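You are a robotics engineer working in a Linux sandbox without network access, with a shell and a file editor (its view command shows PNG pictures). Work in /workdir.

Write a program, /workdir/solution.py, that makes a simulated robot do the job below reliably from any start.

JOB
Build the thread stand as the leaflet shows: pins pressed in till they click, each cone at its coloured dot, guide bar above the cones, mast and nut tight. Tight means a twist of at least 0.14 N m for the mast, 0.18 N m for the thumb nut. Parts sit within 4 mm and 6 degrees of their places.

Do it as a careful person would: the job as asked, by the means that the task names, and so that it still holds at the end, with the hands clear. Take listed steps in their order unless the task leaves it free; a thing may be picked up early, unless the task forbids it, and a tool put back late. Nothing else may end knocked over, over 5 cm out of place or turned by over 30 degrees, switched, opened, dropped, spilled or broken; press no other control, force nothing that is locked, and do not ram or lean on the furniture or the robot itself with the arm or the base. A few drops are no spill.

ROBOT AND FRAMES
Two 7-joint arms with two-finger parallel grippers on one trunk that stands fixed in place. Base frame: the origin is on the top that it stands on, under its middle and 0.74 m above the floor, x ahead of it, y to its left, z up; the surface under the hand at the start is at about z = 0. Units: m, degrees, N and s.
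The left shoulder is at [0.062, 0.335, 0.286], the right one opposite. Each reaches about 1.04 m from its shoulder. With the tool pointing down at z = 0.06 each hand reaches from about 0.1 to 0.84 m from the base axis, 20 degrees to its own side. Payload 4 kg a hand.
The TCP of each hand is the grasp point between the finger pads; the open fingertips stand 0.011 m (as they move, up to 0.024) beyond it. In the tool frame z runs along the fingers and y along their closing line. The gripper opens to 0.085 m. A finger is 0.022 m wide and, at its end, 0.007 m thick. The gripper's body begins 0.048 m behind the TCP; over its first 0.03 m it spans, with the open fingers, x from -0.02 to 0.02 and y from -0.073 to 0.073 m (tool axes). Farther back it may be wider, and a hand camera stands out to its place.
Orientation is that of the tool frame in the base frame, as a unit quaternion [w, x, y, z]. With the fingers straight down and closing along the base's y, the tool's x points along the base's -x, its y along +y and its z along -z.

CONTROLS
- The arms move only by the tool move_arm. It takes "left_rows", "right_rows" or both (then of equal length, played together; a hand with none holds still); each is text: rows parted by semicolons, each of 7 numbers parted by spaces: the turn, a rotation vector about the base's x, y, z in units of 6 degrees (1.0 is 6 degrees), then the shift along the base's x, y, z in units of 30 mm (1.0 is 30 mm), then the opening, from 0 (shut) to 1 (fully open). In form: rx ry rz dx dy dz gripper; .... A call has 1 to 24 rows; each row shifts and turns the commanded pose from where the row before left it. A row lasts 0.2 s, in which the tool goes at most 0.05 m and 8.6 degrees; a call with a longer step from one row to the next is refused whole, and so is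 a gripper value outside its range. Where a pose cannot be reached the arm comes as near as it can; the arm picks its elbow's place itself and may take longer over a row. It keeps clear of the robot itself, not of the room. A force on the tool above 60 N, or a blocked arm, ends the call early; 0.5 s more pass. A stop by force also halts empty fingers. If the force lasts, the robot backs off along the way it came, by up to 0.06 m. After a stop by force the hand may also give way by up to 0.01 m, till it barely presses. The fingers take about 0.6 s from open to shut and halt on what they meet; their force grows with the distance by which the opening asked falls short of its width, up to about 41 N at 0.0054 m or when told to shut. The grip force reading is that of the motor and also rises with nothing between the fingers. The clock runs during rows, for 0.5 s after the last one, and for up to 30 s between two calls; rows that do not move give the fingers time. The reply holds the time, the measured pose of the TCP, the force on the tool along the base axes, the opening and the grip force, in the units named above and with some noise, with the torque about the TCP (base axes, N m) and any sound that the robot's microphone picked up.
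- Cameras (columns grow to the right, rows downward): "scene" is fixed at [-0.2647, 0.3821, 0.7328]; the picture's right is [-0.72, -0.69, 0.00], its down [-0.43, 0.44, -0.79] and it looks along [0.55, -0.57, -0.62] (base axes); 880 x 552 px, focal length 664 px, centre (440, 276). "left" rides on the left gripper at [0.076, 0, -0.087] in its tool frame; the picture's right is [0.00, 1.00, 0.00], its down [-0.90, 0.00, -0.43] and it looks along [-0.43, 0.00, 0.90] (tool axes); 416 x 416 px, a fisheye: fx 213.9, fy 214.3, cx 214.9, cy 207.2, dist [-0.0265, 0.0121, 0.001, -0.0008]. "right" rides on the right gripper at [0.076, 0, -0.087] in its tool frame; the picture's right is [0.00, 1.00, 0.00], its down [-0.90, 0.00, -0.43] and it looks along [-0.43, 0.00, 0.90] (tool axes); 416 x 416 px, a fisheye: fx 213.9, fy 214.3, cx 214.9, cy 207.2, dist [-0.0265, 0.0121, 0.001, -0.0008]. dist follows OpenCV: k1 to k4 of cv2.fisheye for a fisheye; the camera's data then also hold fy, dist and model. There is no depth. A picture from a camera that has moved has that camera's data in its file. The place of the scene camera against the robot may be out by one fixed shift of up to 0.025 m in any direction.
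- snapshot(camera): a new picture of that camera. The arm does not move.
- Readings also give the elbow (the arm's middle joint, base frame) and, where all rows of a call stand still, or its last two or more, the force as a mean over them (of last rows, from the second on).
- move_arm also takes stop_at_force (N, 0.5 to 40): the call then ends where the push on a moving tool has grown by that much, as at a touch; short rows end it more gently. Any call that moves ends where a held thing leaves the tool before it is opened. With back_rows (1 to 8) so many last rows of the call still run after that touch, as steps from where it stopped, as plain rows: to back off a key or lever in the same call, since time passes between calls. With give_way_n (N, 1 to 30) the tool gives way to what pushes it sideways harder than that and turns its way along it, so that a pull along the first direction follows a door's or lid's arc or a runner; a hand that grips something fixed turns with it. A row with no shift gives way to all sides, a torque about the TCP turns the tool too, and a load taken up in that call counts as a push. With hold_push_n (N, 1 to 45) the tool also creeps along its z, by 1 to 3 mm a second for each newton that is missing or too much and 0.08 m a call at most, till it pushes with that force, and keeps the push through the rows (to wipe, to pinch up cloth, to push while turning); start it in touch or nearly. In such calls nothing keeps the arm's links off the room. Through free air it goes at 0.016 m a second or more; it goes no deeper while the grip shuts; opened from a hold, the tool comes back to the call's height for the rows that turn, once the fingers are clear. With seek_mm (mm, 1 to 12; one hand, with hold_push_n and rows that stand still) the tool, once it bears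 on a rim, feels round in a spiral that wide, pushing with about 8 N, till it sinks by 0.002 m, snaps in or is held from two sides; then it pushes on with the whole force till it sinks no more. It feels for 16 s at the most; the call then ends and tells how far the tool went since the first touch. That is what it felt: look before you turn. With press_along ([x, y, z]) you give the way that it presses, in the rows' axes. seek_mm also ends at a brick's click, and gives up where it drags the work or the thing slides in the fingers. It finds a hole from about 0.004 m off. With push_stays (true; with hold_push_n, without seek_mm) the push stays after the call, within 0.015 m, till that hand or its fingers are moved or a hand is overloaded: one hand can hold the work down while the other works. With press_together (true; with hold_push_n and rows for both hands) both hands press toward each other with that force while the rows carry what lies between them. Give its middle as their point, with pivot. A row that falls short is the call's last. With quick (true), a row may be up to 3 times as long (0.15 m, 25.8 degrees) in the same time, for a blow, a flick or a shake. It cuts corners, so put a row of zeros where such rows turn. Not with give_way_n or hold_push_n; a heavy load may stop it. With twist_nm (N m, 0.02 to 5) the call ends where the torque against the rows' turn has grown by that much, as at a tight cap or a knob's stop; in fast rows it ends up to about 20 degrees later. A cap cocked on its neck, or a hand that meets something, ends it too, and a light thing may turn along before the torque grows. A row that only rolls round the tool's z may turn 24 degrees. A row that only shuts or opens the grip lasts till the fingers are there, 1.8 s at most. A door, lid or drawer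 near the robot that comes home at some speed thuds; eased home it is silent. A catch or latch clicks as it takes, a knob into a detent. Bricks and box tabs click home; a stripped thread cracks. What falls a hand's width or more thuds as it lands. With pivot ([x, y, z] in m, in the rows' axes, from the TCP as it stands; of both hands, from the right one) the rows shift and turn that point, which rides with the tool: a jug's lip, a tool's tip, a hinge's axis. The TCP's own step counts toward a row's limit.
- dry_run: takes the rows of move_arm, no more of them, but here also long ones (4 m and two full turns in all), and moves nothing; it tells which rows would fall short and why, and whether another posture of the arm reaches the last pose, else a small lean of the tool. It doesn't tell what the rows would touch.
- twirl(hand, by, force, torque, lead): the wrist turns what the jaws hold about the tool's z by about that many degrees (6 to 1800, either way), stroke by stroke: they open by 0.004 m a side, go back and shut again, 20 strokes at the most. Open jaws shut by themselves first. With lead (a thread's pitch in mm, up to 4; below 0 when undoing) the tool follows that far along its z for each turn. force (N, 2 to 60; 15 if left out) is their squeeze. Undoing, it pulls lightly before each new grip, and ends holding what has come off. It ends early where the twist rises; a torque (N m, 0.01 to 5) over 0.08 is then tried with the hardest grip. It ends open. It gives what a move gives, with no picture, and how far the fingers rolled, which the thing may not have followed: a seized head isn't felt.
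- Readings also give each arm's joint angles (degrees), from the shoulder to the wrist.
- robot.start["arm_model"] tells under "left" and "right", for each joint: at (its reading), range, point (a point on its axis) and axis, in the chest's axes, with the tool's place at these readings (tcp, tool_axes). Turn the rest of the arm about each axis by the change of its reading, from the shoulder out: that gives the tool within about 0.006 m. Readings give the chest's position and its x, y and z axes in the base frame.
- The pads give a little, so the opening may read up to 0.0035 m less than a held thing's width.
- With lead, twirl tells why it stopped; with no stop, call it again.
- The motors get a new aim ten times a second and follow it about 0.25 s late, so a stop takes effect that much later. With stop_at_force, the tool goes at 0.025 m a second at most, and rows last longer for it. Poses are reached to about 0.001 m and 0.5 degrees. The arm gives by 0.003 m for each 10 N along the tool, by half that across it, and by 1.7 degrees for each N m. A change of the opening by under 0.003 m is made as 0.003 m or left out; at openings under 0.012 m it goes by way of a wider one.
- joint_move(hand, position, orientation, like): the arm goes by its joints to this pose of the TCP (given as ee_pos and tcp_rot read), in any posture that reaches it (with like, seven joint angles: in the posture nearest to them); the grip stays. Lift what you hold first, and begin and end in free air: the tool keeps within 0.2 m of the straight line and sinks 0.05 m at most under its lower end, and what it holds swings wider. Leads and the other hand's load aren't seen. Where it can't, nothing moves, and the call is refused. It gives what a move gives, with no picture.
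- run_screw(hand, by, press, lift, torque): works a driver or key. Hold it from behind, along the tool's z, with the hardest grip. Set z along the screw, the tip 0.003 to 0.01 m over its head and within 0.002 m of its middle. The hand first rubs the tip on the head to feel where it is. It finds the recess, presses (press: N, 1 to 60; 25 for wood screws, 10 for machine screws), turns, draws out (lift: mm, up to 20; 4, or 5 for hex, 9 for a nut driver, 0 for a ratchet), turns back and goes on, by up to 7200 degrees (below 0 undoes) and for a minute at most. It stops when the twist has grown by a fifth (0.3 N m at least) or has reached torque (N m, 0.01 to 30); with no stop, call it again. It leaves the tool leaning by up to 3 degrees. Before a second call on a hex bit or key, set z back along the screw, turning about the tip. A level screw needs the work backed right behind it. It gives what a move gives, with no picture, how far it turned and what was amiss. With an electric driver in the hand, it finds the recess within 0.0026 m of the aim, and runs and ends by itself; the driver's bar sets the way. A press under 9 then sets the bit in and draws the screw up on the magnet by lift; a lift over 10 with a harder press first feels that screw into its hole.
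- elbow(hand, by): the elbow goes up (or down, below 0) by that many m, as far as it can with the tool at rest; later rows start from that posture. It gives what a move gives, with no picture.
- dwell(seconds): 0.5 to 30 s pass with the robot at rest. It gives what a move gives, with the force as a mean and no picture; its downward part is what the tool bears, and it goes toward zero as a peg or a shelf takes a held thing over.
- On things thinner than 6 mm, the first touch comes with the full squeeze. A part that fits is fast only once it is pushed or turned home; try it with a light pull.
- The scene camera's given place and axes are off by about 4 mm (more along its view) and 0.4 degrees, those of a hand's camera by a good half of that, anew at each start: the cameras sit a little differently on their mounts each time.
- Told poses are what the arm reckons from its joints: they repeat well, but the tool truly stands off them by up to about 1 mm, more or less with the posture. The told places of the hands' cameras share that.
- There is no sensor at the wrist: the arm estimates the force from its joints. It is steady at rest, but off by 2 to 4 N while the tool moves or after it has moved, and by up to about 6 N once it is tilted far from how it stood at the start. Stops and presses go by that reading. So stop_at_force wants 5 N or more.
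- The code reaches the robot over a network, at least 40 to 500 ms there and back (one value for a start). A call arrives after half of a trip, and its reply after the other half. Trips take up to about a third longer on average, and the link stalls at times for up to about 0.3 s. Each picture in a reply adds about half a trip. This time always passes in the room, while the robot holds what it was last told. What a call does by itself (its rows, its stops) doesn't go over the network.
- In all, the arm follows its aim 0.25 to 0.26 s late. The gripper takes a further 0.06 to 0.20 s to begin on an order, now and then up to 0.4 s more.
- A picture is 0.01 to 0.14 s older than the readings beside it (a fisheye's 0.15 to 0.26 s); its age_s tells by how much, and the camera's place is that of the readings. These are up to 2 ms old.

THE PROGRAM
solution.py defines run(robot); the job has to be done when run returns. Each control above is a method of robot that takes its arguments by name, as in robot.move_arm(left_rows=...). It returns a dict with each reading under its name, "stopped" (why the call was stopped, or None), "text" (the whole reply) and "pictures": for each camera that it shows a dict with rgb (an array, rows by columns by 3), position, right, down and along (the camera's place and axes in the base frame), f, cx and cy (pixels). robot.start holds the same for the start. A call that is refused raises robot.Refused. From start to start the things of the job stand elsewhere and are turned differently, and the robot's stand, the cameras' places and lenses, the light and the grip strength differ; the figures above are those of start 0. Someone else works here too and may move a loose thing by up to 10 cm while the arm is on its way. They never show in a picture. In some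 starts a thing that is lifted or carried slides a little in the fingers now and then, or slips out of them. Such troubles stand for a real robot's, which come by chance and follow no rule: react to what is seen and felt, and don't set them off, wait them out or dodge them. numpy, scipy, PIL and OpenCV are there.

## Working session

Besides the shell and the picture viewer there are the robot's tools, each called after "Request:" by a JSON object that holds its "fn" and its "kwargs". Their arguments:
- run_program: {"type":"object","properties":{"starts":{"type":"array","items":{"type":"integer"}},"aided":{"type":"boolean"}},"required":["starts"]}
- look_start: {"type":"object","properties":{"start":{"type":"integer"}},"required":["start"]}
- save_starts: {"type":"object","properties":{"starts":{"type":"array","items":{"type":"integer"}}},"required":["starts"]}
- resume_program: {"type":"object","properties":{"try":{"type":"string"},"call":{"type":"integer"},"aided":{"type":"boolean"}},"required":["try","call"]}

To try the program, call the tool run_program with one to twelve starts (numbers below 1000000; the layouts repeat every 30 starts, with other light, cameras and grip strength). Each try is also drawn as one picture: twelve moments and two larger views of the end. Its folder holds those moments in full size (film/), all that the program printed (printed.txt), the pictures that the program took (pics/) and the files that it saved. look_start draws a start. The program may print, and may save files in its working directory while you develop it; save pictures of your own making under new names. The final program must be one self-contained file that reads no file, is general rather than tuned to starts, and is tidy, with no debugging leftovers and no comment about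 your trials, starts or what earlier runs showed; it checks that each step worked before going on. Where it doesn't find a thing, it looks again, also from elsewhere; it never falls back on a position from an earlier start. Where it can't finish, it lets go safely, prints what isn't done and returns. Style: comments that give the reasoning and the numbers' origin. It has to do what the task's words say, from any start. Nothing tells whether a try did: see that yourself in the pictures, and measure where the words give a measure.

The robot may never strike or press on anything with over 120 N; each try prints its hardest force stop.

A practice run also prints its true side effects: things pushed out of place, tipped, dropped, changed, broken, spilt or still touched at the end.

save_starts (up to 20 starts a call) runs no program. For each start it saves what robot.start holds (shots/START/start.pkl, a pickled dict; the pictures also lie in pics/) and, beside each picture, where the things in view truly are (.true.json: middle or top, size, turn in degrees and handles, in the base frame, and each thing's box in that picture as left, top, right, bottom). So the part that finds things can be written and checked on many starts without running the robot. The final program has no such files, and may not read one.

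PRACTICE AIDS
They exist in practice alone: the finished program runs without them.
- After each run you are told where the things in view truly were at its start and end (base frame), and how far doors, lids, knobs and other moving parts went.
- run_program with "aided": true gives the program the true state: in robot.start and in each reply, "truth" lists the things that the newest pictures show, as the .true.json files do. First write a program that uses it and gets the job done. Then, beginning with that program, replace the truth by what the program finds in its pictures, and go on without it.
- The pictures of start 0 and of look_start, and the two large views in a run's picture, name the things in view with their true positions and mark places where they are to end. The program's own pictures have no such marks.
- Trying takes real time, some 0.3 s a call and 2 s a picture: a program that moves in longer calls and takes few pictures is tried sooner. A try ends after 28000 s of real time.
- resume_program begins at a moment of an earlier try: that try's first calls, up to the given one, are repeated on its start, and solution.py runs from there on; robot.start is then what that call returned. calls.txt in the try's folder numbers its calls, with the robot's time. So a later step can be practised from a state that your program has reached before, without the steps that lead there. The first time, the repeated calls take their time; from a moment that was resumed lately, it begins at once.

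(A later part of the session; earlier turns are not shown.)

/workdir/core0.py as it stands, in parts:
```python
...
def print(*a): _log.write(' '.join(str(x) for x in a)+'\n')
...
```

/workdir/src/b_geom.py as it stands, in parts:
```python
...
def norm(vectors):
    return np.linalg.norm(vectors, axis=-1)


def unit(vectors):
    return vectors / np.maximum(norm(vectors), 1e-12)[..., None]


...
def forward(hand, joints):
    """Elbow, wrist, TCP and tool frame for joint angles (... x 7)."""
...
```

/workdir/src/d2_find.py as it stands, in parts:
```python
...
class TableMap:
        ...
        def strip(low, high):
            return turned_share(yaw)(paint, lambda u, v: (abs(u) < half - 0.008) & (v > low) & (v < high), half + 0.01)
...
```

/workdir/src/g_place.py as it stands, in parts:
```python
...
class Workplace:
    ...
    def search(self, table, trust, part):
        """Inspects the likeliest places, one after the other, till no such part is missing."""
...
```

```bash
cd /workdir && python3 st.py '024_*' -s | cut -c1-170 | grep -v "note down" | awk '{k=$0; gsub(/#[0-9]+ p[0-9]+/,"",k); gsub(/[-0-9.]+/,"",k); if(k!=last) print; last=k}' | head -260
```

```text
024_start87 
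   pin at 3: #204 p035 note FAULT inplace [ 0.2468 -0.0688  0.0472] 0
   pin at 3: #208 p035 TROUBLE the part slipped out of the fingers
   pin at 3: #218 p036 note pressed True 0.0154 True [-0.2  0.1  8.4]
   blue cone at 4: #298 p045 note FAULT topple [ 0.2177 -0.2575  0.1046] 12
   blue cone at 4: #302 p045 TROUBLE the part slipped out of the fingers
   blue cone at 4: #341 p057 note inspect cone 0.77391434 [ 0.2229 -0.3598  0.019 ] 95 15
   blue cone at 4: #341 p057 note relay cone 89 right lean -30 65 upright 65 to [ 0.436  -0.7312  0.2617]
   blue cone at 4: #371 p061 note inspect cone 0.3873361 [ 0.451  -0.7181  0.0501] 0 0
   blue cone at 4: #371 p061 note relay cone 35 right lean 24 24 upright 24 to [ 0.446  -0.7197  0.2756]
   blue cone at 4: 25 touches 100 99.9 98.1 87.9 88.0
   blue cone at 4: #528 p065 TROUBLE it does not go on
   blue cone at 4: #531 p066 TROUBLE the part slipped out of the fingers
   blue cone at 4: #568 p078 note inspect cone 0.77586097 [ 0.2622 -0.278   0.031 ] 0 0
   blue cone at 4: #579 p081 note inspect cone 0.5359165 [ 0.5033 -0.6664  0.019 ] 95 -108
   blue cone at 4: #579 p081 note relay cone 99 right lean -30 65 upright 65 to [0.3642 0.2689 0.2516]
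   blue cone at 4: #612 p085 note inspect cone 0.62349766 [0.3758 0.2766 0.031 ] 0 0
   blue cone at 4: #623 p086 TROUBLE the part slipped out of the fingers
   blue cone at 4: #665 p098 note inspect cone 0.6032507 [0.362  0.1933 0.019 ] 95 -96
   blue cone at 4: #665 p098 note relay cone 113 left lean -40 55 upright 55 to [ 0.2808 -0.4646  0.2541]
   blue cone at 4: #694 p102 note inspect cone 0.49885607 [ 0.2742 -0.4748  0.031 ] 0 0
   cap at 4: #772 p111 note FAULT tumble [0.354  0.1135 0.2334] 55
   cap at 4: #776 p111 TROUBLE the part slipped out of the fingers
   cap at 4: #815 p123 note inspect cap 0.54028505 [0.4011 0.096  0.008 ] 0 0
   bar: #896 p134 note FAULT skew2
   bar: #896 p134 note FAULT skew -9
   nut: #920 p136 note FAULT topple [0.3652 0.2075 0.1029] 12
   nut: #924 p136 TROUBLE the part slipped out of the fingers
   nut: #962 p148 note inspect nut 0.7312483 [0.378  0.1631 0.008 ] 0 0
   nut: #1032 p158 note skew -6.9275
   nut: #1032 p158 TROUBLE the bar is not above the cones
   nut: #1081 p171 note skew -9.6027
   nut: #1081 p171 TROUBLE the bar is not above the cones
   nut: #1131 p184 note skew -9.6337
   nut: #1131 p184 TROUBLE the bar is not above the cones
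   nut: #1179 p197 note skew -9.0581
   nut: #1179 p197 TROUBLE the bar is not above the cones
   nut: #1180 p198 note FAILED the nut failed 5 times
024_start90 
   mast: #109 p024 note FAULT topple [ 0.3791 -0.3058  0.1027] 12
   mast: #113 p024 TROUBLE the part slipped out of the fingers
   mast: #152 p036 note inspect mast 0.511537 [ 0.3284 -0.4123  0.0114] 88 -109
   mast: #161 p039 note inspect cone 0.7315025 [ 0.3791 -0.4233  0.031 ] 0 0
   pin at 1: #241 p047 slide 0.1009
   pin at 1: 3 touches 26.6 28.1 20.7
   red cone at 1: #364 p059 note FAULT topple [ 0.3132 -0.6155  0.1038] 12
   red cone at 1: #368 p059 TROUBLE the part slipped out of the fingers
   red cone at 1: #407 p071 note inspect cone 0.5543681 [ 0.1616 -0.6871  0.019 ] 95 110
   red cone at 1: #407 p071 note relay cone 167 right lean -10 65 upright 85 to [ 0.3131 -0.6088  0.2657]
   red cone at 1: #436 p075 note inspect cone 0.67318434 [ 0.3085 -0.6149  0.031 ] 0 0
   cap at 1: #513 p084 note FAULT tumble [0.1853 0.0037 0.2339] 55
   cap at 1: #517 p084 TROUBLE the part slipped out of the fingers
   cap at 1: #556 p096 note inspect cap 0.45232153 [ 0.1724 -0.0358  0.0118] 117 5
   cap at 1: #556 p096 note relay cap 272 left lean -20 65 upright 97 to [0.1376 0.4369 0.24  ]
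   cap at 4: #632 p105 note FAULT onbase [ 0.2506 -0.2281  0.172 ] 0
   cap at 4: #636 p105 TROUBLE the part slipped out of the fingers
   cap at 4: #677 p117 note inspect cap 0.4161303 [ 0.152  -0.218   0.0118] 117 15
   cap at 4: #684 p119 note inspect cap 0.5207014 [0.1376 0.4356 0.0118] 117 99
   cap at 4: #684 p119 note relay cap 269 left lean 30 -45 upright -87 to [0.3952 0.1634 0.2446]
   cap at 4: #714 p123 note inspect cap 0.57095927 [0.396  0.1666 0.008 ] 0 0
   cap at 4: #714 p123 TROUBLE no hand gets at the cap
   cap at 4: #749 p134 note inspect cap 0.5391526 [0.1373 0.4336 0.008 ] 0 0
   bar: #803 p141 note FAULT skew
   bar: #803 p141 note FAULT skew -9
   bar: #823 p145 note skew -8.7917
   nut: #861 p150 note FAULT tumble [0.3642 0.1163 0.2318] 55
   nut: #865 p150 TROUBLE the part slipped out of the fingers
   nut: #901 p162 note inspect nut 0.5283769 [0.4658 0.046  0.0135] 90 40
   nut: #901 p162 TROUBLE no hand gets at the nut
   nut: #939 p174 note inspect nut 0.537014 [0.4656 0.0456 0.0135] 90 40
   nut: #939 p174 TROUBLE no hand gets at the nut
   nut: #975 p186 note inspect nut 0.49852726 [0.4656 0.0462 0.0135] 90 43
   nut: #975 p186 TROUBLE no hand gets at the nut
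   nut: #1015 p198 note inspect nut 0.54833186 [0.4656 0.0456 0.0135] 90 42
   nut: #1015 p198 TROUBLE no hand gets at the nut
   nut: #1016 p199 note FAILED the nut failed 5 times
024_start92 
   seat at 1: 2 touches 28.3 16.5
   bar: #706 p095 note skew 0.3842
   nut: #787 p106 note skew 1.7154
024_start93 
   yellow cone at 2: #409 p057 TROUBLE the part slipped out of the fingers
   yellow cone at 2: #445 p066 TROUBLE the left arm cannot swing there: it found no way there; nothing moved
   yellow cone at 2: #488 p077 TROUBLE the right arm cannot swing there: it found no way there; nothing moved
   yellow cone at 2: #526 p089 note inspect cone 0.63918334 [ 0.1533 -0.3749  0.019 ] 95 -80
   yellow cone at 2: #526 p089 note relay cone 125 right lean -40 55 upright 55 to [0.4216 0.1088 0.2642]
   yellow cone at 2: #536 p090 TROUBLE the part slipped out of the fingers
   yellow cone at 2: #575 p102 note inspect cone 0.74332577 [ 0.0982 -0.4082  0.019 ] 95 -136
   yellow cone at 2: #575 p102 note relay cone 192 right lean 50 -45 upright -45 to [ 0.434  -0.5536  0.2664]
   yellow cone at 2: #581 p102 TROUBLE the right arm cannot swing there: it found no way there; nothing moved
   yellow cone at 2: #619 p114 note inspect cone 0.61454445 [ 0.098  -0.4087  0.019 ] 95 -136
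   yellow cone at 2: #619 p114 note relay cone 197 right lean 60 -35 upright -35 to [ 0.434  -0.5555  0.2781]
   yellow cone at 2: #650 p118 note inspect cone 0.6584096 [ 0.4344 -0.5646  0.031 ] 0 0
   bar: #932 p157 note skew 0.3817
   nut: #943 p158 TROUBLE the part slipped out of the fingers
   nut: #983 p170 note inspect nut 0.63363343 [0.4982 0.0022 0.008 ] 0 0
   nut: #1057 p180 note skew 1.641
024_start94 
   seat at 2: #288 p042 TROUBLE the seat is no longer where it was
   seat at 2: #327 p054 note inspect seat 0.7487295 [0.3302 0.2511 0.0065] 0 0
   seat at 1: #405 p063 TROUBLE the part slipped out of the fingers
   seat at 1: #445 p075 note inspect seat 0.7592993 [0.1778 0.3233 0.0065] 0 0
   seat at 4: 3 touches 26.3 25.7 15.6
   yellow cone at 2: #529 p084 TROUBLE the part slipped out of the fingers
   yellow cone at 2: #568 p096 note inspect cone 0.6741021 [ 0.3602 -0.1131  0.031 ] 0 0
   bar: #860 p135 note skew 0.0337
   nut: #939 p146 note skew 1.787
024_start98 
   blue cone at 4: #507 p069 TROUBLE the part slipped in the fingers
   blue cone at 4: #558 p079 TROUBLE the fingers did not close on the cone
   blue cone at 4: #596 p091 note inspect cone 0.39891258 [ 0.1798 -0.5033  0.031 ] 0 0
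   bar: #760 p112 TROUBLE the part slipped out of the fingers
   bar: #831 p128 note skew 0.3059
   nut: #901 p138 note skew -0.2706
024_start103 
   bar: #689 p095 note skew -0.3716
   nut: #781 p109 note skew -0.472
024_start112 
   bar: #779 p105 note skew 0.1679
   nut: #977 p129 note skew 0.37
024_start118 
   pin at 3: #193 p033 TROUBLE the part slipped out of the fingers
   seat at 2: 4 touches 26.3 26.9 26.7 15.8
   bar: #749 p106 note skew 0.1025
   nut: #820 p116 note skew 1.6367
base close bar     n= 20 [0.31 0.31 0.36 0.39 0.4 ]
base high bar      n=  9 [0.28 0.31 0.39 0.45 0.47]
base high cap      n= 33 [0.34 0.35 0.4  0.46 0.52]
base high cone     n= 33 [0.4  0.44 0.48 0.54 0.57]
base high mast     n=  9 [0.39 0.39 0.42 0.48 0.5 ]
base high nut      n=  8 [0.3  0.3  0.34 0.4  0.4 ]
base high pin      n= 32 [0.32 0.37 0.42 0.46 0.52]
base high seat     n= 32 [0.35 0.39 0.44 0.5  0.52]
base over bar      n=  9 [0.3  0.31 0.4  0.45 0.49]
base over cap      n= 33 [0.34 0.35 0.4  0.47 0.51]
base over cone     n= 33 [0.4  0.43 0.48 0.53 0.58]
base over mast     n=  9 [0.42 0.43 0.45 0.49 0.5 ]
base over nut      n=  8 [0.31 0.32 0.34 0.4  0.41]
base over pin      n= 32 [0.33 0.37 0.44 0.49 0.54]
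base over seat     n= 32 [0.35 0.38 0.44 0.49 0.52]
base survey        n= 30 [0.35 0.38 0.42 0.48 0.49]
base twirl mast    n= 31 [0.42 0.43 0.45 0.48 0.49]
base twirl nut     n= 44 [0.29 0.31 0.34 0.4  0.42]
hover bar          n= 11 [0.35 0.35 0.37 0.46 0.46]
hover cap          n= 35 [0.3  0.35 0.41 0.56 0.68]
hover cone         n= 41 [0.26 0.53 0.68 0.79 0.82]
hover mast         n=  9 [0.31 0.31 0.35 0.4  0.41]
hover nut          n= 11 [0.33 0.36 0.44 0.47 0.51]
hover off bar      n= 11 [0.25 0.32 0.8  1.41 2.85]
hover off cap      n= 35 [0.4  0.6  1.5  3.   4.08]
hover off cone     n= 41 [0.08 0.38 0.8  2.14 9.16]
hover off mast     n=  9 [0.57 0.58 0.87 1.7  2.28]
hover off nut      n= 11 [0.18 0.33 0.98 1.7  1.84]
hover off pin      n= 33 [0.17 0.59 1.51 2.46 2.98]
hover off seat     n= 34 [0.12 0.33 0.75 1.72 7.1 ]
hover pin          n= 33 [0.28 0.31 0.39 0.51 0.59]
hover seat         n= 34 [0.09 0.6  0.7  0.79 0.87]
press force        n=150 [ 0.6   3.5   8.55 10.71 12.2 ]
refused            n= 14 [1. 1. 1. 1. 1.]
rolled mast        n=  9 [1400. 1400. 1405. 1442. 1442.]
rolled nut         n= 11 [2101. 2123. 2137. 2165. 2171.]
touches bar        n=  9 [1. 1. 1. 1. 1.]
touches cap        n= 32 [1. 1. 1. 1. 1.]
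touches cone       n= 33 [ 1.  1.  1.  1. 25.]
touches mast       n=  9 [1. 1. 1. 1. 1.]
touches nut        n=  8 [1. 1. 1. 1. 1.]
touches pin        n= 31 [1. 1. 1. 1. 3.]
touches seat       n= 32 [1. 1. 1. 1. 4.]
width bar          n= 11 [17.9 17.9 18.  18.1 18.1]
width cap          n= 37 [16.4  16.76 17.6  18.1  29.9 ]
width cone         n= 47 [ 0.   35.7  36.5  38.34 40.7 ]
width mast         n= 10 [11.5  22.84 24.7  24.9  24.9 ]
width nut          n= 11 [26.  26.  27.5 27.9 28.1]
width pin          n= 33 [7.4  7.52 8.   8.1  8.2 ]
width seat         n= 33 [45.5  45.66 46.8  47.7  48.1 ]
```

View /workdir/runs/024_start93/film.png

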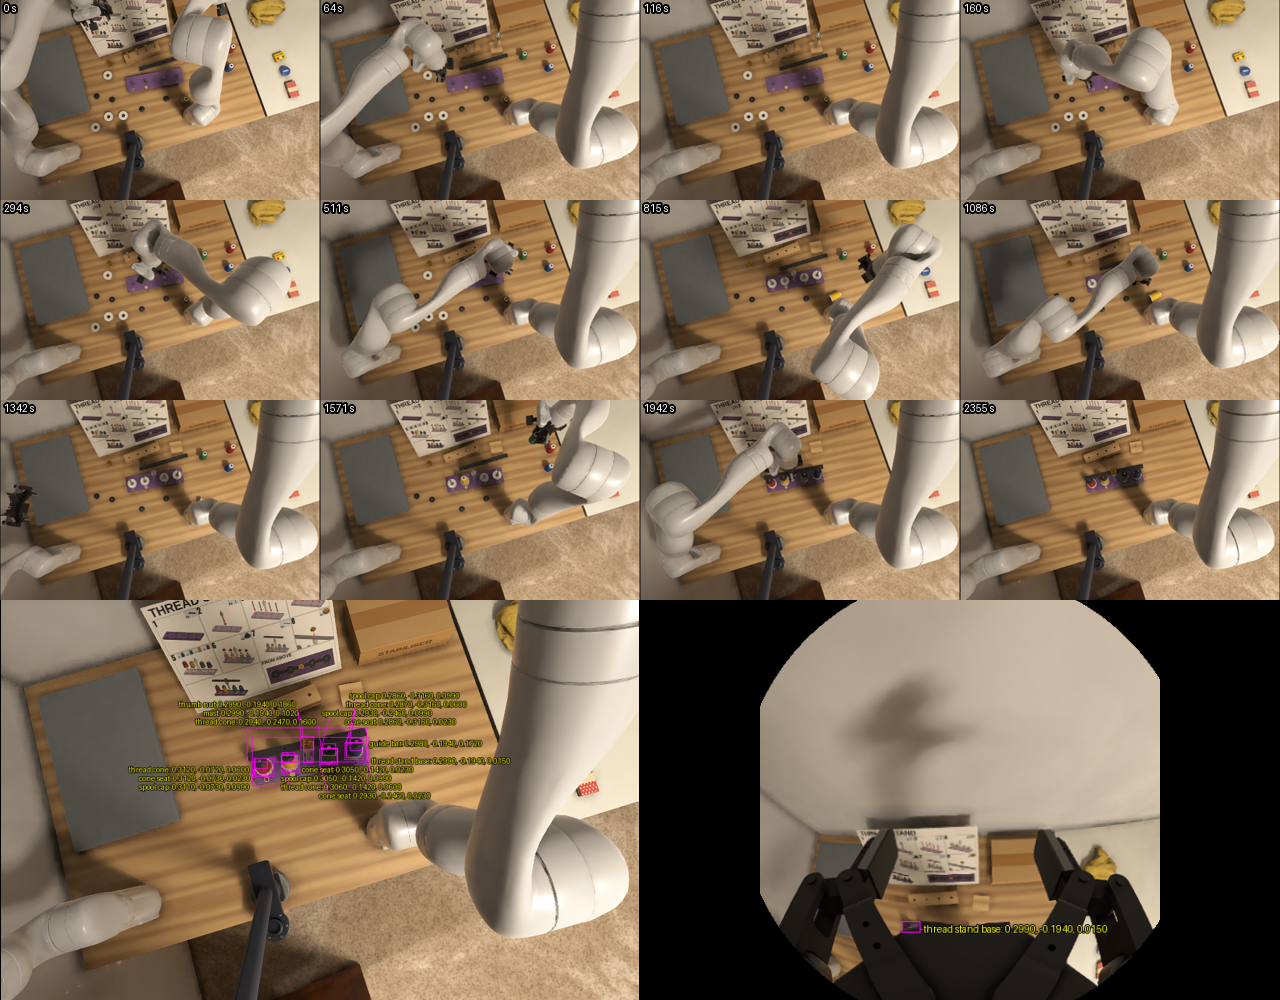

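```bash
cd /workdir && cat > /tmp/t29.py <<'EOF'
import re,glob,sys; sys.path.insert(0,'/tmp')
from smoke import *
for f in sorted(glob.glob('runs/02[0-9]_*/log.txt')+glob.glob('runs/01[789]_*/log.txt')):
    J={}; prev=False
    for l in open(f):
        m=re.match(r"  #(\d+) (\w+) \{(?:hand: |'hand': ')?(left|right)",l)
        if not m: continue
        h=m[3]
        like=re.search(r"like'?: \[(.*?)\]",l); j=re.search(r"J=\[(.*?)\]",l)
        if like and h in J:
            q=np.array(like[1].split(','),float); ref='REFUSED' in l
            if ref or prev:
                p=forward(h,np.linspace(J[h],q,30))[2]; d=unit(p[-1]-p[0]); dev=norm(np.cross(p-p[0],d)).max(); sink=min(p[0,2],p[-1,2])-p[:,2].min()
                print(f[5:-8],m[1],h[0],'REF' if ref else 'ok ',J[h].round().astype(int).tolist(),q.round().astype(int).tolist(),f'dev {dev:.2f} sink {sink:.2f}',p[0].round(2),p[-1].round(2), l.split('REFUSED')[-1][:40].strip() if ref else '')
            prev=ref
        if j: J[h]=np.array(j[1].split(','),float)
EOF
python3 /tmp/t29.py | sed 's/, /,/g; s/_start/_/' | cut -c1-210; python3 lg.py 024_start98 500 525 | cut -c1-200
```

```text
017_3 405 r REF [46,18,-4,110,-43,56,108] [72,24,0,100,29,81,-136] dev 0.08 sink 0.05 [0.19 0.09 0.25] [ 0.3  -0.07  0.25] it found no way there; nothing moved
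017_3 406 r ok  [46,18,-4,110,-43,56,108] [58,21,-2,105,-7,68,-14] dev 0.02 sink 0.00 [0.19 0.09 0.25] [ 0.19 -0.02  0.2 ] 
017_5 424 r REF [65,18,-6,109,-44,36,82] [72,26,0,96,28,83,-137] dev 0.07 sink 0.06 [0.1  0.19 0.25] [ 0.3  -0.05  0.25] it found no way there; nothing moved
017_5 425 r ok  [65,18,-6,109,-44,36,82] [68,22,-3,103,-8,60,-28] dev 0.02 sink 0.00 [0.1  0.19 0.25] [0.15 0.06 0.19] 
018_41 165 r REF [1,-10,1,55,0,80,86] [-2,9,0,103,0,68,38] dev 0.07 sink 0.00 [ 0.46 -0.33  0.74] [ 0.42 -0.34  0.27] it found no way there; nothing moved
018_41 166 r ok  [1,-10,1,55,0,80,86] [-1,-1,0,79,0,74,62] dev 0.02 sink 0.00 [ 0.46 -0.33  0.74] [ 0.51 -0.34  0.49] 
018_41 327 l REF [-2,-10,-1,55,-1,80,-58] [20,27,0,116,0,38,-20] dev 0.13 sink 0.00 [0.46 0.33 0.75] [0.42 0.2  0.1 ] it found no way there; nothing moved
018_41 328 l ok  [-2,-10,-1,55,-1,80,-58] [9,8,0,85,0,59,-39] dev 0.04 sink 0.00 [0.46 0.33 0.75] [0.57 0.24 0.41] 
019_53 658 l REF [1,-10,1,55,0,80,-117] [22,31,0,75,0,74,-112] dev 0.07 sink 0.00 [0.46 0.33 0.74] [0.54 0.14 0.25] it found no way there; nothing moved
019_53 659 l ok  [1,-10,1,55,0,80,-117] [11,10,1,65,0,77,-114] dev 0.02 sink 0.00 [0.46 0.33 0.74] [0.57 0.23 0.5 ] 
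020_63 426 r REF [2,-10,2,55,0,80,120] [56,33,-27,106,20,46,140] dev 0.20 sink 0.00 [ 0.46 -0.33  0.75] [0.17 0.09 0.11] it found no way there; nothing moved
020_63 427 r ok  [2,-10,2,55,0,80,120] [29,11,-13,80,10,63,130] dev 0.06 sink 0.00 [ 0.46 -0.33  0.75] [ 0.49 -0.02  0.41] 
020_67 1044 l REF [2,-10,2,55,0,80,153] [23,-43,-22,24,38,107,160] dev 0.08 sink 0.00 [0.46 0.33 0.74] [-0.01  0.42  0.91] it found no way there; nothing moved
020_67 1045 l ok  [2,-10,2,55,0,80,153] [13,-26,-10,40,19,94,156] dev 0.02 sink 0.00 [0.46 0.33 0.74] [0.24 0.32 0.89] 
020_67 1046 l REF [14,-26,-10,39,20,94,156] [23,-43,-22,24,38,107,160] dev 0.02 sink 0.00 [0.24 0.32 0.89] [-0.01  0.42  0.91] it found no way there; nothing moved
020_67 1047 l ok  [14,-26,-10,39,20,94,156] [18,-34,-16,32,29,100,158] dev 0.01 sink 0.00 [0.24 0.32 0.89] [0.11 0.36 0.92] 
021_74 1276 l REF [72,61,0,42,1,77,154] [0,-10,0,55,0,80,154] dev 0.21 sink 0.00 [ 0.26 -0.31  0.11] [0.46 0.33 0.74] it found no way there; nothing moved
021_74 1277 l ok  [72,61,0,42,1,77,154] [36,25,0,49,0,79,154] dev 0.06 sink 0.00 [ 0.26 -0.31  0.11] [ 0.56 -0.04  0.48] 
021_77 491 r REF [60,24,-4,99,-39,64,112] [76,26,0,96,26,85,-141] dev 0.06 sink 0.04 [0.09 0.13 0.25] [ 0.27 -0.04  0.25] it found no way there; nothing moved
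021_77 492 r ok  [60,24,-4,99,-39,64,112] [68,25,-2,98,-6,74,-15] dev 0.02 sink 0.00 [0.09 0.13 0.25] [0.15 0.01 0.2 ] 
021_79 586 r REF [85,26,0,102,55,53,-108] [8,13,-2,120,154,-80,-26] dev 0.11 sink 0.02 [0.31 0.15 0.25] [ 0.21 -0.17  0.24] it found no way there; nothing moved
021_79 587 r REF [85,26,0,102,55,53,-108] [46,20,-1,111,105,-14,-67] dev 0.04 sink 0.00 [0.31 0.15 0.25] [0.42 0.16 0.27] it found no way there; nothing moved
021_79 588 r ok  [85,26,0,102,55,53,-108] [65,23,-1,106,80,20,-87] dev 0.01 sink 0.00 [0.31 0.15 0.25] [0.41 0.2  0.28] 
021_80 183 r REF [7,6,2,68,-112,-63,47] [-6,-14,-5,85,-60,-11,17] dev 0.07 sink 0.00 [ 0.59 -0.54  0.73] [ 0.53 -0.37  0.93] it found no way there; nothing moved
021_80 184 r ok  [7,6,2,68,-112,-63,47] [1,-4,-2,76,-86,-37,32] dev 0.02 sink 0.00 [ 0.59 -0.54  0.73] [ 0.57 -0.5   0.89] 
021_80 385 r REF [65,63,-3,25,-36,83,-101] [-13,20,-8,71,-2,91,-8] dev 0.19 sink 0.00 [0.18 0.42 0.25] [ 0.5  -0.37  0.37] it found no way there; nothing moved
021_80 386 r ok  [65,63,-3,25,-36,83,-101] [26,42,-6,48,-19,87,-55] dev 0.05 sink 0.00 [0.18 0.42 0.25] [0.54 0.06 0.32] 
021_80 750 r REF [11,32,25,111,128,-94,-24] [79,15,0,105,42,49,94] dev 0.21 sink 0.03 [ 0.34 -0.13  0.25] [0.3  0.1  0.28] it found no way there; nothing moved
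021_80 751 r ok  [11,32,25,111,128,-94,-24] [45,24,12,108,85,-22,35] dev 0.04 sink 0.03 [ 0.34 -0.13  0.25] [0.51 0.11 0.27] 
021_80 752 r REF [43,23,9,108,86,-21,34] [79,15,0,105,42,49,94] dev 0.04 sink 0.00 [0.51 0.11 0.27] [0.3  0.1  0.28] it found no way there; nothing moved
021_80 753 r REF [43,23,9,108,86,-21,34] [61,19,5,107,64,14,64] dev 0.02 sink 0.00 [0.51 0.11 0.27] [0.46 0.15 0.3 ] it found no way there; nothing moved
021_80 755 r ok  [43,23,9,108,86,-21,34] [13,33,27,111,127,-95,-23] dev 0.04 sink 0.03 [0.51 0.11 0.27] [ 0.35 -0.13  0.25] 
021_82 1045 r REF [51,26,1,96,-44,42,80] [67,19,0,108,-163,-86,23] dev 0.20 sink 0.01 [0.31 0.2  0.25] [ 0.23 -0.15  0.25] it found no way there; nothing moved
021_82 1046 r REF [51,26,1,96,-44,42,80] [59,22,0,102,-103,-22,52] dev 0.09 sink 0.00 [0.31 0.2  0.25] [0.49 0.16 0.31] it found no way there; nothing moved
021_82 1047 r ok  [51,26,1,96,-44,42,80] [55,24,1,99,-74,10,66] dev 0.02 sink 0.00 [0.31 0.2  0.25] [0.41 0.26 0.32] 
021_82 1048 r REF [53,24,-2,99,-71,9,64] [59,22,0,102,-103,-22,52] dev 0.02 sink 0.00 [0.41 0.26 0.32] [0.49 0.16 0.31] it found no way there; nothing moved
021_82 1050 r ok  [53,24,-2,99,-71,9,64] [51,26,0,96,-43,42,80] dev 0.02 sink 0.00 [0.41 0.26 0.32] [0.31 0.2  0.25] 
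024_87 591 r REF [0,20,-8,70,-28,87,-44] [80,36,0,106,-69,-42,40] dev 0.13 sink 0.00 [ 0.52 -0.13  0.42] [0.36 0.27 0.25] it found no way there; nothing moved
024_87 592 r ok  [0,20,-8,70,-28,87,-44] [40,28,-4,88,-48,22,-2] dev 0.03 sink 0.00 [ 0.52 -0.13  0.42] [0.51 0.22 0.33] 
024_87 593 r REF [40,28,-4,88,-49,22,-1] [80,36,0,106,-69,-42,40] dev 0.04 sink 0.00 [0.51 0.22 0.33] [0.36 0.27 0.25] it found no way there; nothing moved
024_87 594 r ok  [40,28,-4,88,-49,22,-1] [60,32,-2,97,-59,-10,19] dev 0.01 sink 0.00 [0.51 0.22 0.33] [0.45 0.28 0.28] 
024_92 289 r REF [45,13,-3,99,69,3,-58] [24,13,-2,120,145,-73,-36] dev 0.07 sink 0.00 [0.53 0.16 0.45] [ 0.19 -0.08  0.24] it found no way there; nothing moved
024_92 290 r REF [45,13,-3,99,69,3,-58] [34,13,-2,109,107,-35,-47] dev 0.02 sink 0.00 [0.53 0.16 0.45] [0.4  0.13 0.35] it found no way there; nothing moved
024_92 291 r ok  [45,13,-3,99,69,3,-58] [40,13,-3,104,88,-16,-52] dev 0.00 sink 0.00 [0.53 0.16 0.45] [0.48 0.16 0.42] 
024_93 345 r REF [46,18,-4,110,-43,56,108] [71,24,0,99,29,81,-136] dev 0.08 sink 0.05 [0.19 0.09 0.25] [ 0.31 -0.07  0.25] it found no way there; nothing moved
024_93 346 r ok  [46,18,-4,110,-43,56,108] [58,21,-2,104,-7,68,-14] dev 0.02 sink 0.00 [0.19 0.09 0.25] [ 0.19 -0.02  0.2 ] 
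024_93 441 l REF [-3,-21,0,121,0,80,-58] [80,73,0,14,0,93,9] dev 0.27 sink 0.00 [0.22 0.34 0.31] [ 0.18 -0.38  0.11] it found no way there; nothing moved
024_93 442 l ok  [-3,-21,0,121,0,80,-58] [39,26,0,68,0,86,-24] dev 0.07 sink 0.00 [0.22 0.34 0.31] [0.45 0.02 0.33] 
024_93 443 l REF [38,26,-1,68,0,86,-24] [80,73,0,14,0,93,9] dev 0.08 sink 0.00 [0.45 0.02 0.33] [ 0.18 -0.38  0.11] it found no way there; nothing moved
024_93 444 l ok  [38,26,-1,68,0,86,-24] [59,50,0,41,0,89,-8] dev 0.02 sink 0.00 [0.45 0.02 0.33] [ 0.38 -0.22  0.25] 
024_93 445 l REF [59,50,0,41,0,89,-8] [80,73,0,14,0,93,9] dev 0.02 sink 0.00 [ 0.38 -0.22  0.24] [ 0.18 -0.38  0.11] it found no way there; nothing moved
024_93 447 l ok  [59,50,0,41,0,89,-8] [0,-10,0,55,0,80,-8] dev 0.14 sink 0.00 [ 0.38 -0.22  0.24] [0.46 0.33 0.74] 
024_93 484 r REF [-3,-10,-2,54,-1,81,-110] [60,-38,23,134,14,83,118] dev 0.05 sink 0.00 [ 0.46 -0.33  0.75] [ 0.15 -0.34  0.27] it found no way there; nothing moved
024_93 485 r ok  [-3,-10,-2,54,-1,81,-110] [29,-24,10,94,6,82,4] dev 0.01 sink 0.00 [ 0.46 -0.33  0.75] [ 0.33 -0.29  0.5 ] 
024_93 486 r REF [28,-24,11,94,6,82,5] [60,-38,23,134,14,83,118] dev 0.02 sink 0.00 [ 0.33 -0.29  0.5 ] [ 0.15 -0.34  0.27] it found no way there; nothing moved
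024_93 487 r ok  [28,-24,11,94,6,82,5] [44,-31,17,114,10,82,62] dev 0.00 sink 0.00 [ 0.33 -0.29  0.5 ] [ 0.25 -0.3   0.38] 
024_93 488 r REF [44,-32,16,114,10,82,62] [60,-38,23,134,14,83,118] dev 0.00 sink 0.00 [ 0.24 -0.3   0.38] [ 0.15 -0.34  0.27] it found no way there; nothing moved
024_93 490 r ok  [44,-32,16,114,10,82,62] [-35,-12,0,116,0,76,-70] dev 0.01 sink 0.00 [ 0.24 -0.3   0.38] [ 0.24 -0.45  0.31] 
024_93 577 r REF [-26,-22,3,130,1,71,149] [-144,27,-33,133,-7,70,158] dev 0.02 sink 0.00 [ 0.18 -0.4   0.27] [ 0.09 -0.42  0.18] it found no way there; nothing moved
024_93 578 r ok  [-26,-22,3,130,1,71,149] [-85,2,-15,132,-3,71,154] dev 0.01 sink 0.00 [ 0.18 -0.4   0.27] [ 0.11 -0.43  0.21] 
024_93 579 r REF [-76,2,-5,132,-3,71,154] [-144,27,-33,133,-7,70,158] dev 0.00 sink 0.00 [ 0.11 -0.43  0.21] [ 0.09 -0.42  0.18] it found no way there; nothing moved
024_93 580 r ok  [-76,2,-5,132,-3,71,154] [-110,15,-19,132,-5,70,156] dev 0.00 sink 0.00 [ 0.11 -0.43  0.21] [ 0.09 -0.42  0.19] 
024_93 581 r REF [-108,15,-17,132,-5,70,157] [-144,27,-33,133,-7,70,158] dev 0.00 sink 0.00 [ 0.09 -0.43  0.19] [ 0.09 -0.42  0.18] it found no way there; nothing moved
024_93 584 r ok  [-108,15,-17,132,-5,70,156] [-96,-16,-31,116,-8,77,8] dev 0.03 sink 0.00 [ 0.09 -0.43  0.19] [ 0.19 -0.5   0.31] 
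  #500 dry {'right': '6x[0.00 0.00 -1.22 0.56]'} every row is in reach
  #501 {right: 7x[0.00 0.00 -0.80 0.56]} | t=976.4 p=[0.1466, -0.4549, 0.1069] F=[-0.2, 2.0, 3.3] w=0.0481 g=0.0 J=[-50.2, 30.6, 1.4, 127.1, 2.0, 58.3, 2.2] stop=None []
  #503 snap p069 right hover cone real=1730
hover cone 0.699 [-1.0791 -1.4388] 0.0
  #504 {right: 1x[-0.03 -0.04 0.00 0.56]} | t=978.8 p=[0.1448, -0.4563, 0.1073] F=[-0.6, 1.8, 3.1] w=0.0481 g=0.1 J=[-50.5, 30.4, 1.5, 127.2, 2.2, 58.2, 2.4] stop=None []
  #505 {right: 13x[0.00 0.00 -0.13 0.56], stop_at_force: 6} | t=982.1 p=[0.1451, -0.4562, 0.0551] F=[-1.9, 0.7, 3.0] w=0.0481 g=0.0 J=[-50.3, 39.0, 1.8, 128.5, 2.0, 48.3, 2.3] stop=None []
  #506 {right: 1x[0.00]} | t=983.7 p=[0.1451, -0.4563, 0.0553] F=[-2.0, 0.5, 3.2] w=0.0372 g=35.4 J=[-50.3, 39.0, 1.8, 128.5, 2.0, 48.3, 2.3] stop=None []
width cone 37.2 38.0
  #507 {right: 4x[0.00 0.00 0.25 0.00]} | t=985.5 p=[0.1455, -0.4564, 0.0847] F=[-0.3, -0.6, 1.9] w=0.0225 g=23.4 J=[-50.2, 33.9, 1.9, 128.0, 2.0, 53.7, 2.5] stop=stopped in row 4 (right hand): the he
TROUBLE the part slipped in the fingers
  #509 snap p070 right trouble real=1748
  #510 {right: 10x[0.00 0.00 0.63 0.00]} | t=990.6 p=[0.145, -0.456, 0.2759] F=[-0.1, 1.2, -0.3] w=0.0225 g=35.0 J=[-49.0, 9.5, 3.0, 114.1, 2.2, 92.1, 3.6] stop=None []
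  #511 joint_move {hand: right, like: [-51.3, 9.9, -0.0, 113.9, 2.0, 92.2, 2.8]} | t=991.6 p=[0.1464, -0.4549, 0.2746] F=[-0.1, 0.3, 1.2] w=0.0225 g=34.6 J=[-48.8, 9.6, 2.9, 114.2, 2.1, 91.9, 3.3] sto
  #512 {right: 1x[-0.03 -0.03 0.00 0.00]} | t=992.5 p=[0.1452, -0.456, 0.2753] F=[0.3, 0.7, 1.3] w=0.0225 g=34.9 J=[-49.0, 9.5, 3.0, 114.1, 2.2, 92.0, 3.6] stop=None []
  #513 {right: 24x[0.00 0.00 -0.16 0.00], stop_at_force: 6} | t=998.0 p=[0.1452, -0.4559, 0.1571] F=[-1.7, -0.7, 1.5] w=0.0225 g=34.7 J=[-51.1, 22.9, 0.6, 124.7, 2.4, 68.2, 2.2] stop=None []
  #514 {right: 18x[0.00 0.00 -0.16 0.00], stop_at_force: 6} | t=1002.0 p=[0.1453, -0.4561, 0.0846] F=[-1.6, 1.1, 3.1] w=0.0225 g=34.6 J=[-50.7, 33.9, 1.2, 128.1, 2.4, 53.7, 2.0] stop=stopped in row 17
  #515 {right: 4x[0.00 0.00 -0.14 0.00], stop_at_force: 6} | t=1003.1 p=[0.1453, -0.4561, 0.0846] F=[-2.1, 1.2, 2.8] w=0.0225 g=34.7 J=[-50.7, 33.9, 1.2, 128.1, 2.4, 53.7, 2.0] stop=stopped in row 2 (
  #516 {right: 9x[0.00 0.00 -0.08 0.00], stop_at_force: 6} | t=1004.3 p=[0.1454, -0.4562, 0.0846] F=[-2.2, 1.6, 2.4] w=0.0225 g=34.4 J=[-50.7, 34.0, 1.2, 128.0, 2.3, 53.7, 2.0] stop=stopped in row 3 (
  #517 {right: 9x[0.00 0.00 -0.08 0.00], stop_at_force: 6} | t=1005.5 p=[0.1455, -0.4563, 0.0846] F=[-2.2, 1.9, 2.2] w=0.0225 g=35.1 J=[-50.6, 33.9, 1.3, 128.0, 2.3, 53.7, 2.1] stop=stopped in row 3 (
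note down 0.0292 0 [-2.2  1.9  2.2]
  #518 {right: 1x[0.56]} | t=1006.6 p=[0.1455, -0.4563, 0.0845] F=[-2.4, 2.2, 1.9] w=0.0481 g=0.0 J=[-50.7, 34.0, 1.3, 128.0, 2.3, 53.7, 2.1] stop=None []
  #519 {right: 4x[0.00 0.00 0.29 0.56]} | t=1008.0 p=[0.1452, -0.4563, 0.1214] F=[-0.8, 2.0, 0.4] w=0.0481 g=0.0 J=[-50.5, 28.0, 1.4, 126.8, 2.2, 60.8, 2.4] stop=None []
  #520 {right: 1x[0.44]} | t=1009.1 p=[0.1452, -0.4564, 0.1209] F=[0.4, 2.8, 0.7] w=0.038 g=0.1 J=[-50.8, 28.4, 1.4, 126.5, 2.1, 61.1, 2.7] stop=None []
  #521 {right: 4x[0.00 0.00 1.28 0.44]} | t=1010.6 p=[0.1457, -0.4558, 0.2762] F=[-0.8, 0.6, 1.4] w=0.038 g=0.1 J=[-49.8, 9.5, 2.2, 113.9, 2.1, 92.2, 3.8] stop=None []
  #522 {right: 1x[1.00]} | t=1012.1 p=[0.1457, -0.456, 0.2758] F=[-0.9, 1.0, 1.4] w=0.0853 g=0.0 J=[-49.8, 9.8, 2.2, 113.8, 2.1, 92.3, 3.8] stop=None []
  #523 joint_move {hand: right, like: [-52.1, -20.8, -0.0, 121.2, -0.0, 79.6, -22.9]} | t=1014.3 p=[0.1585, -0.4562, 0.3134] F=[-0.4, 0.5, 2.1] w=0.0853 g=0.0 J=[-51.4, -20.7, 0.8, 121.0, 0.2, 79.8, -
  #525 snap p071 right survey real=1793
```

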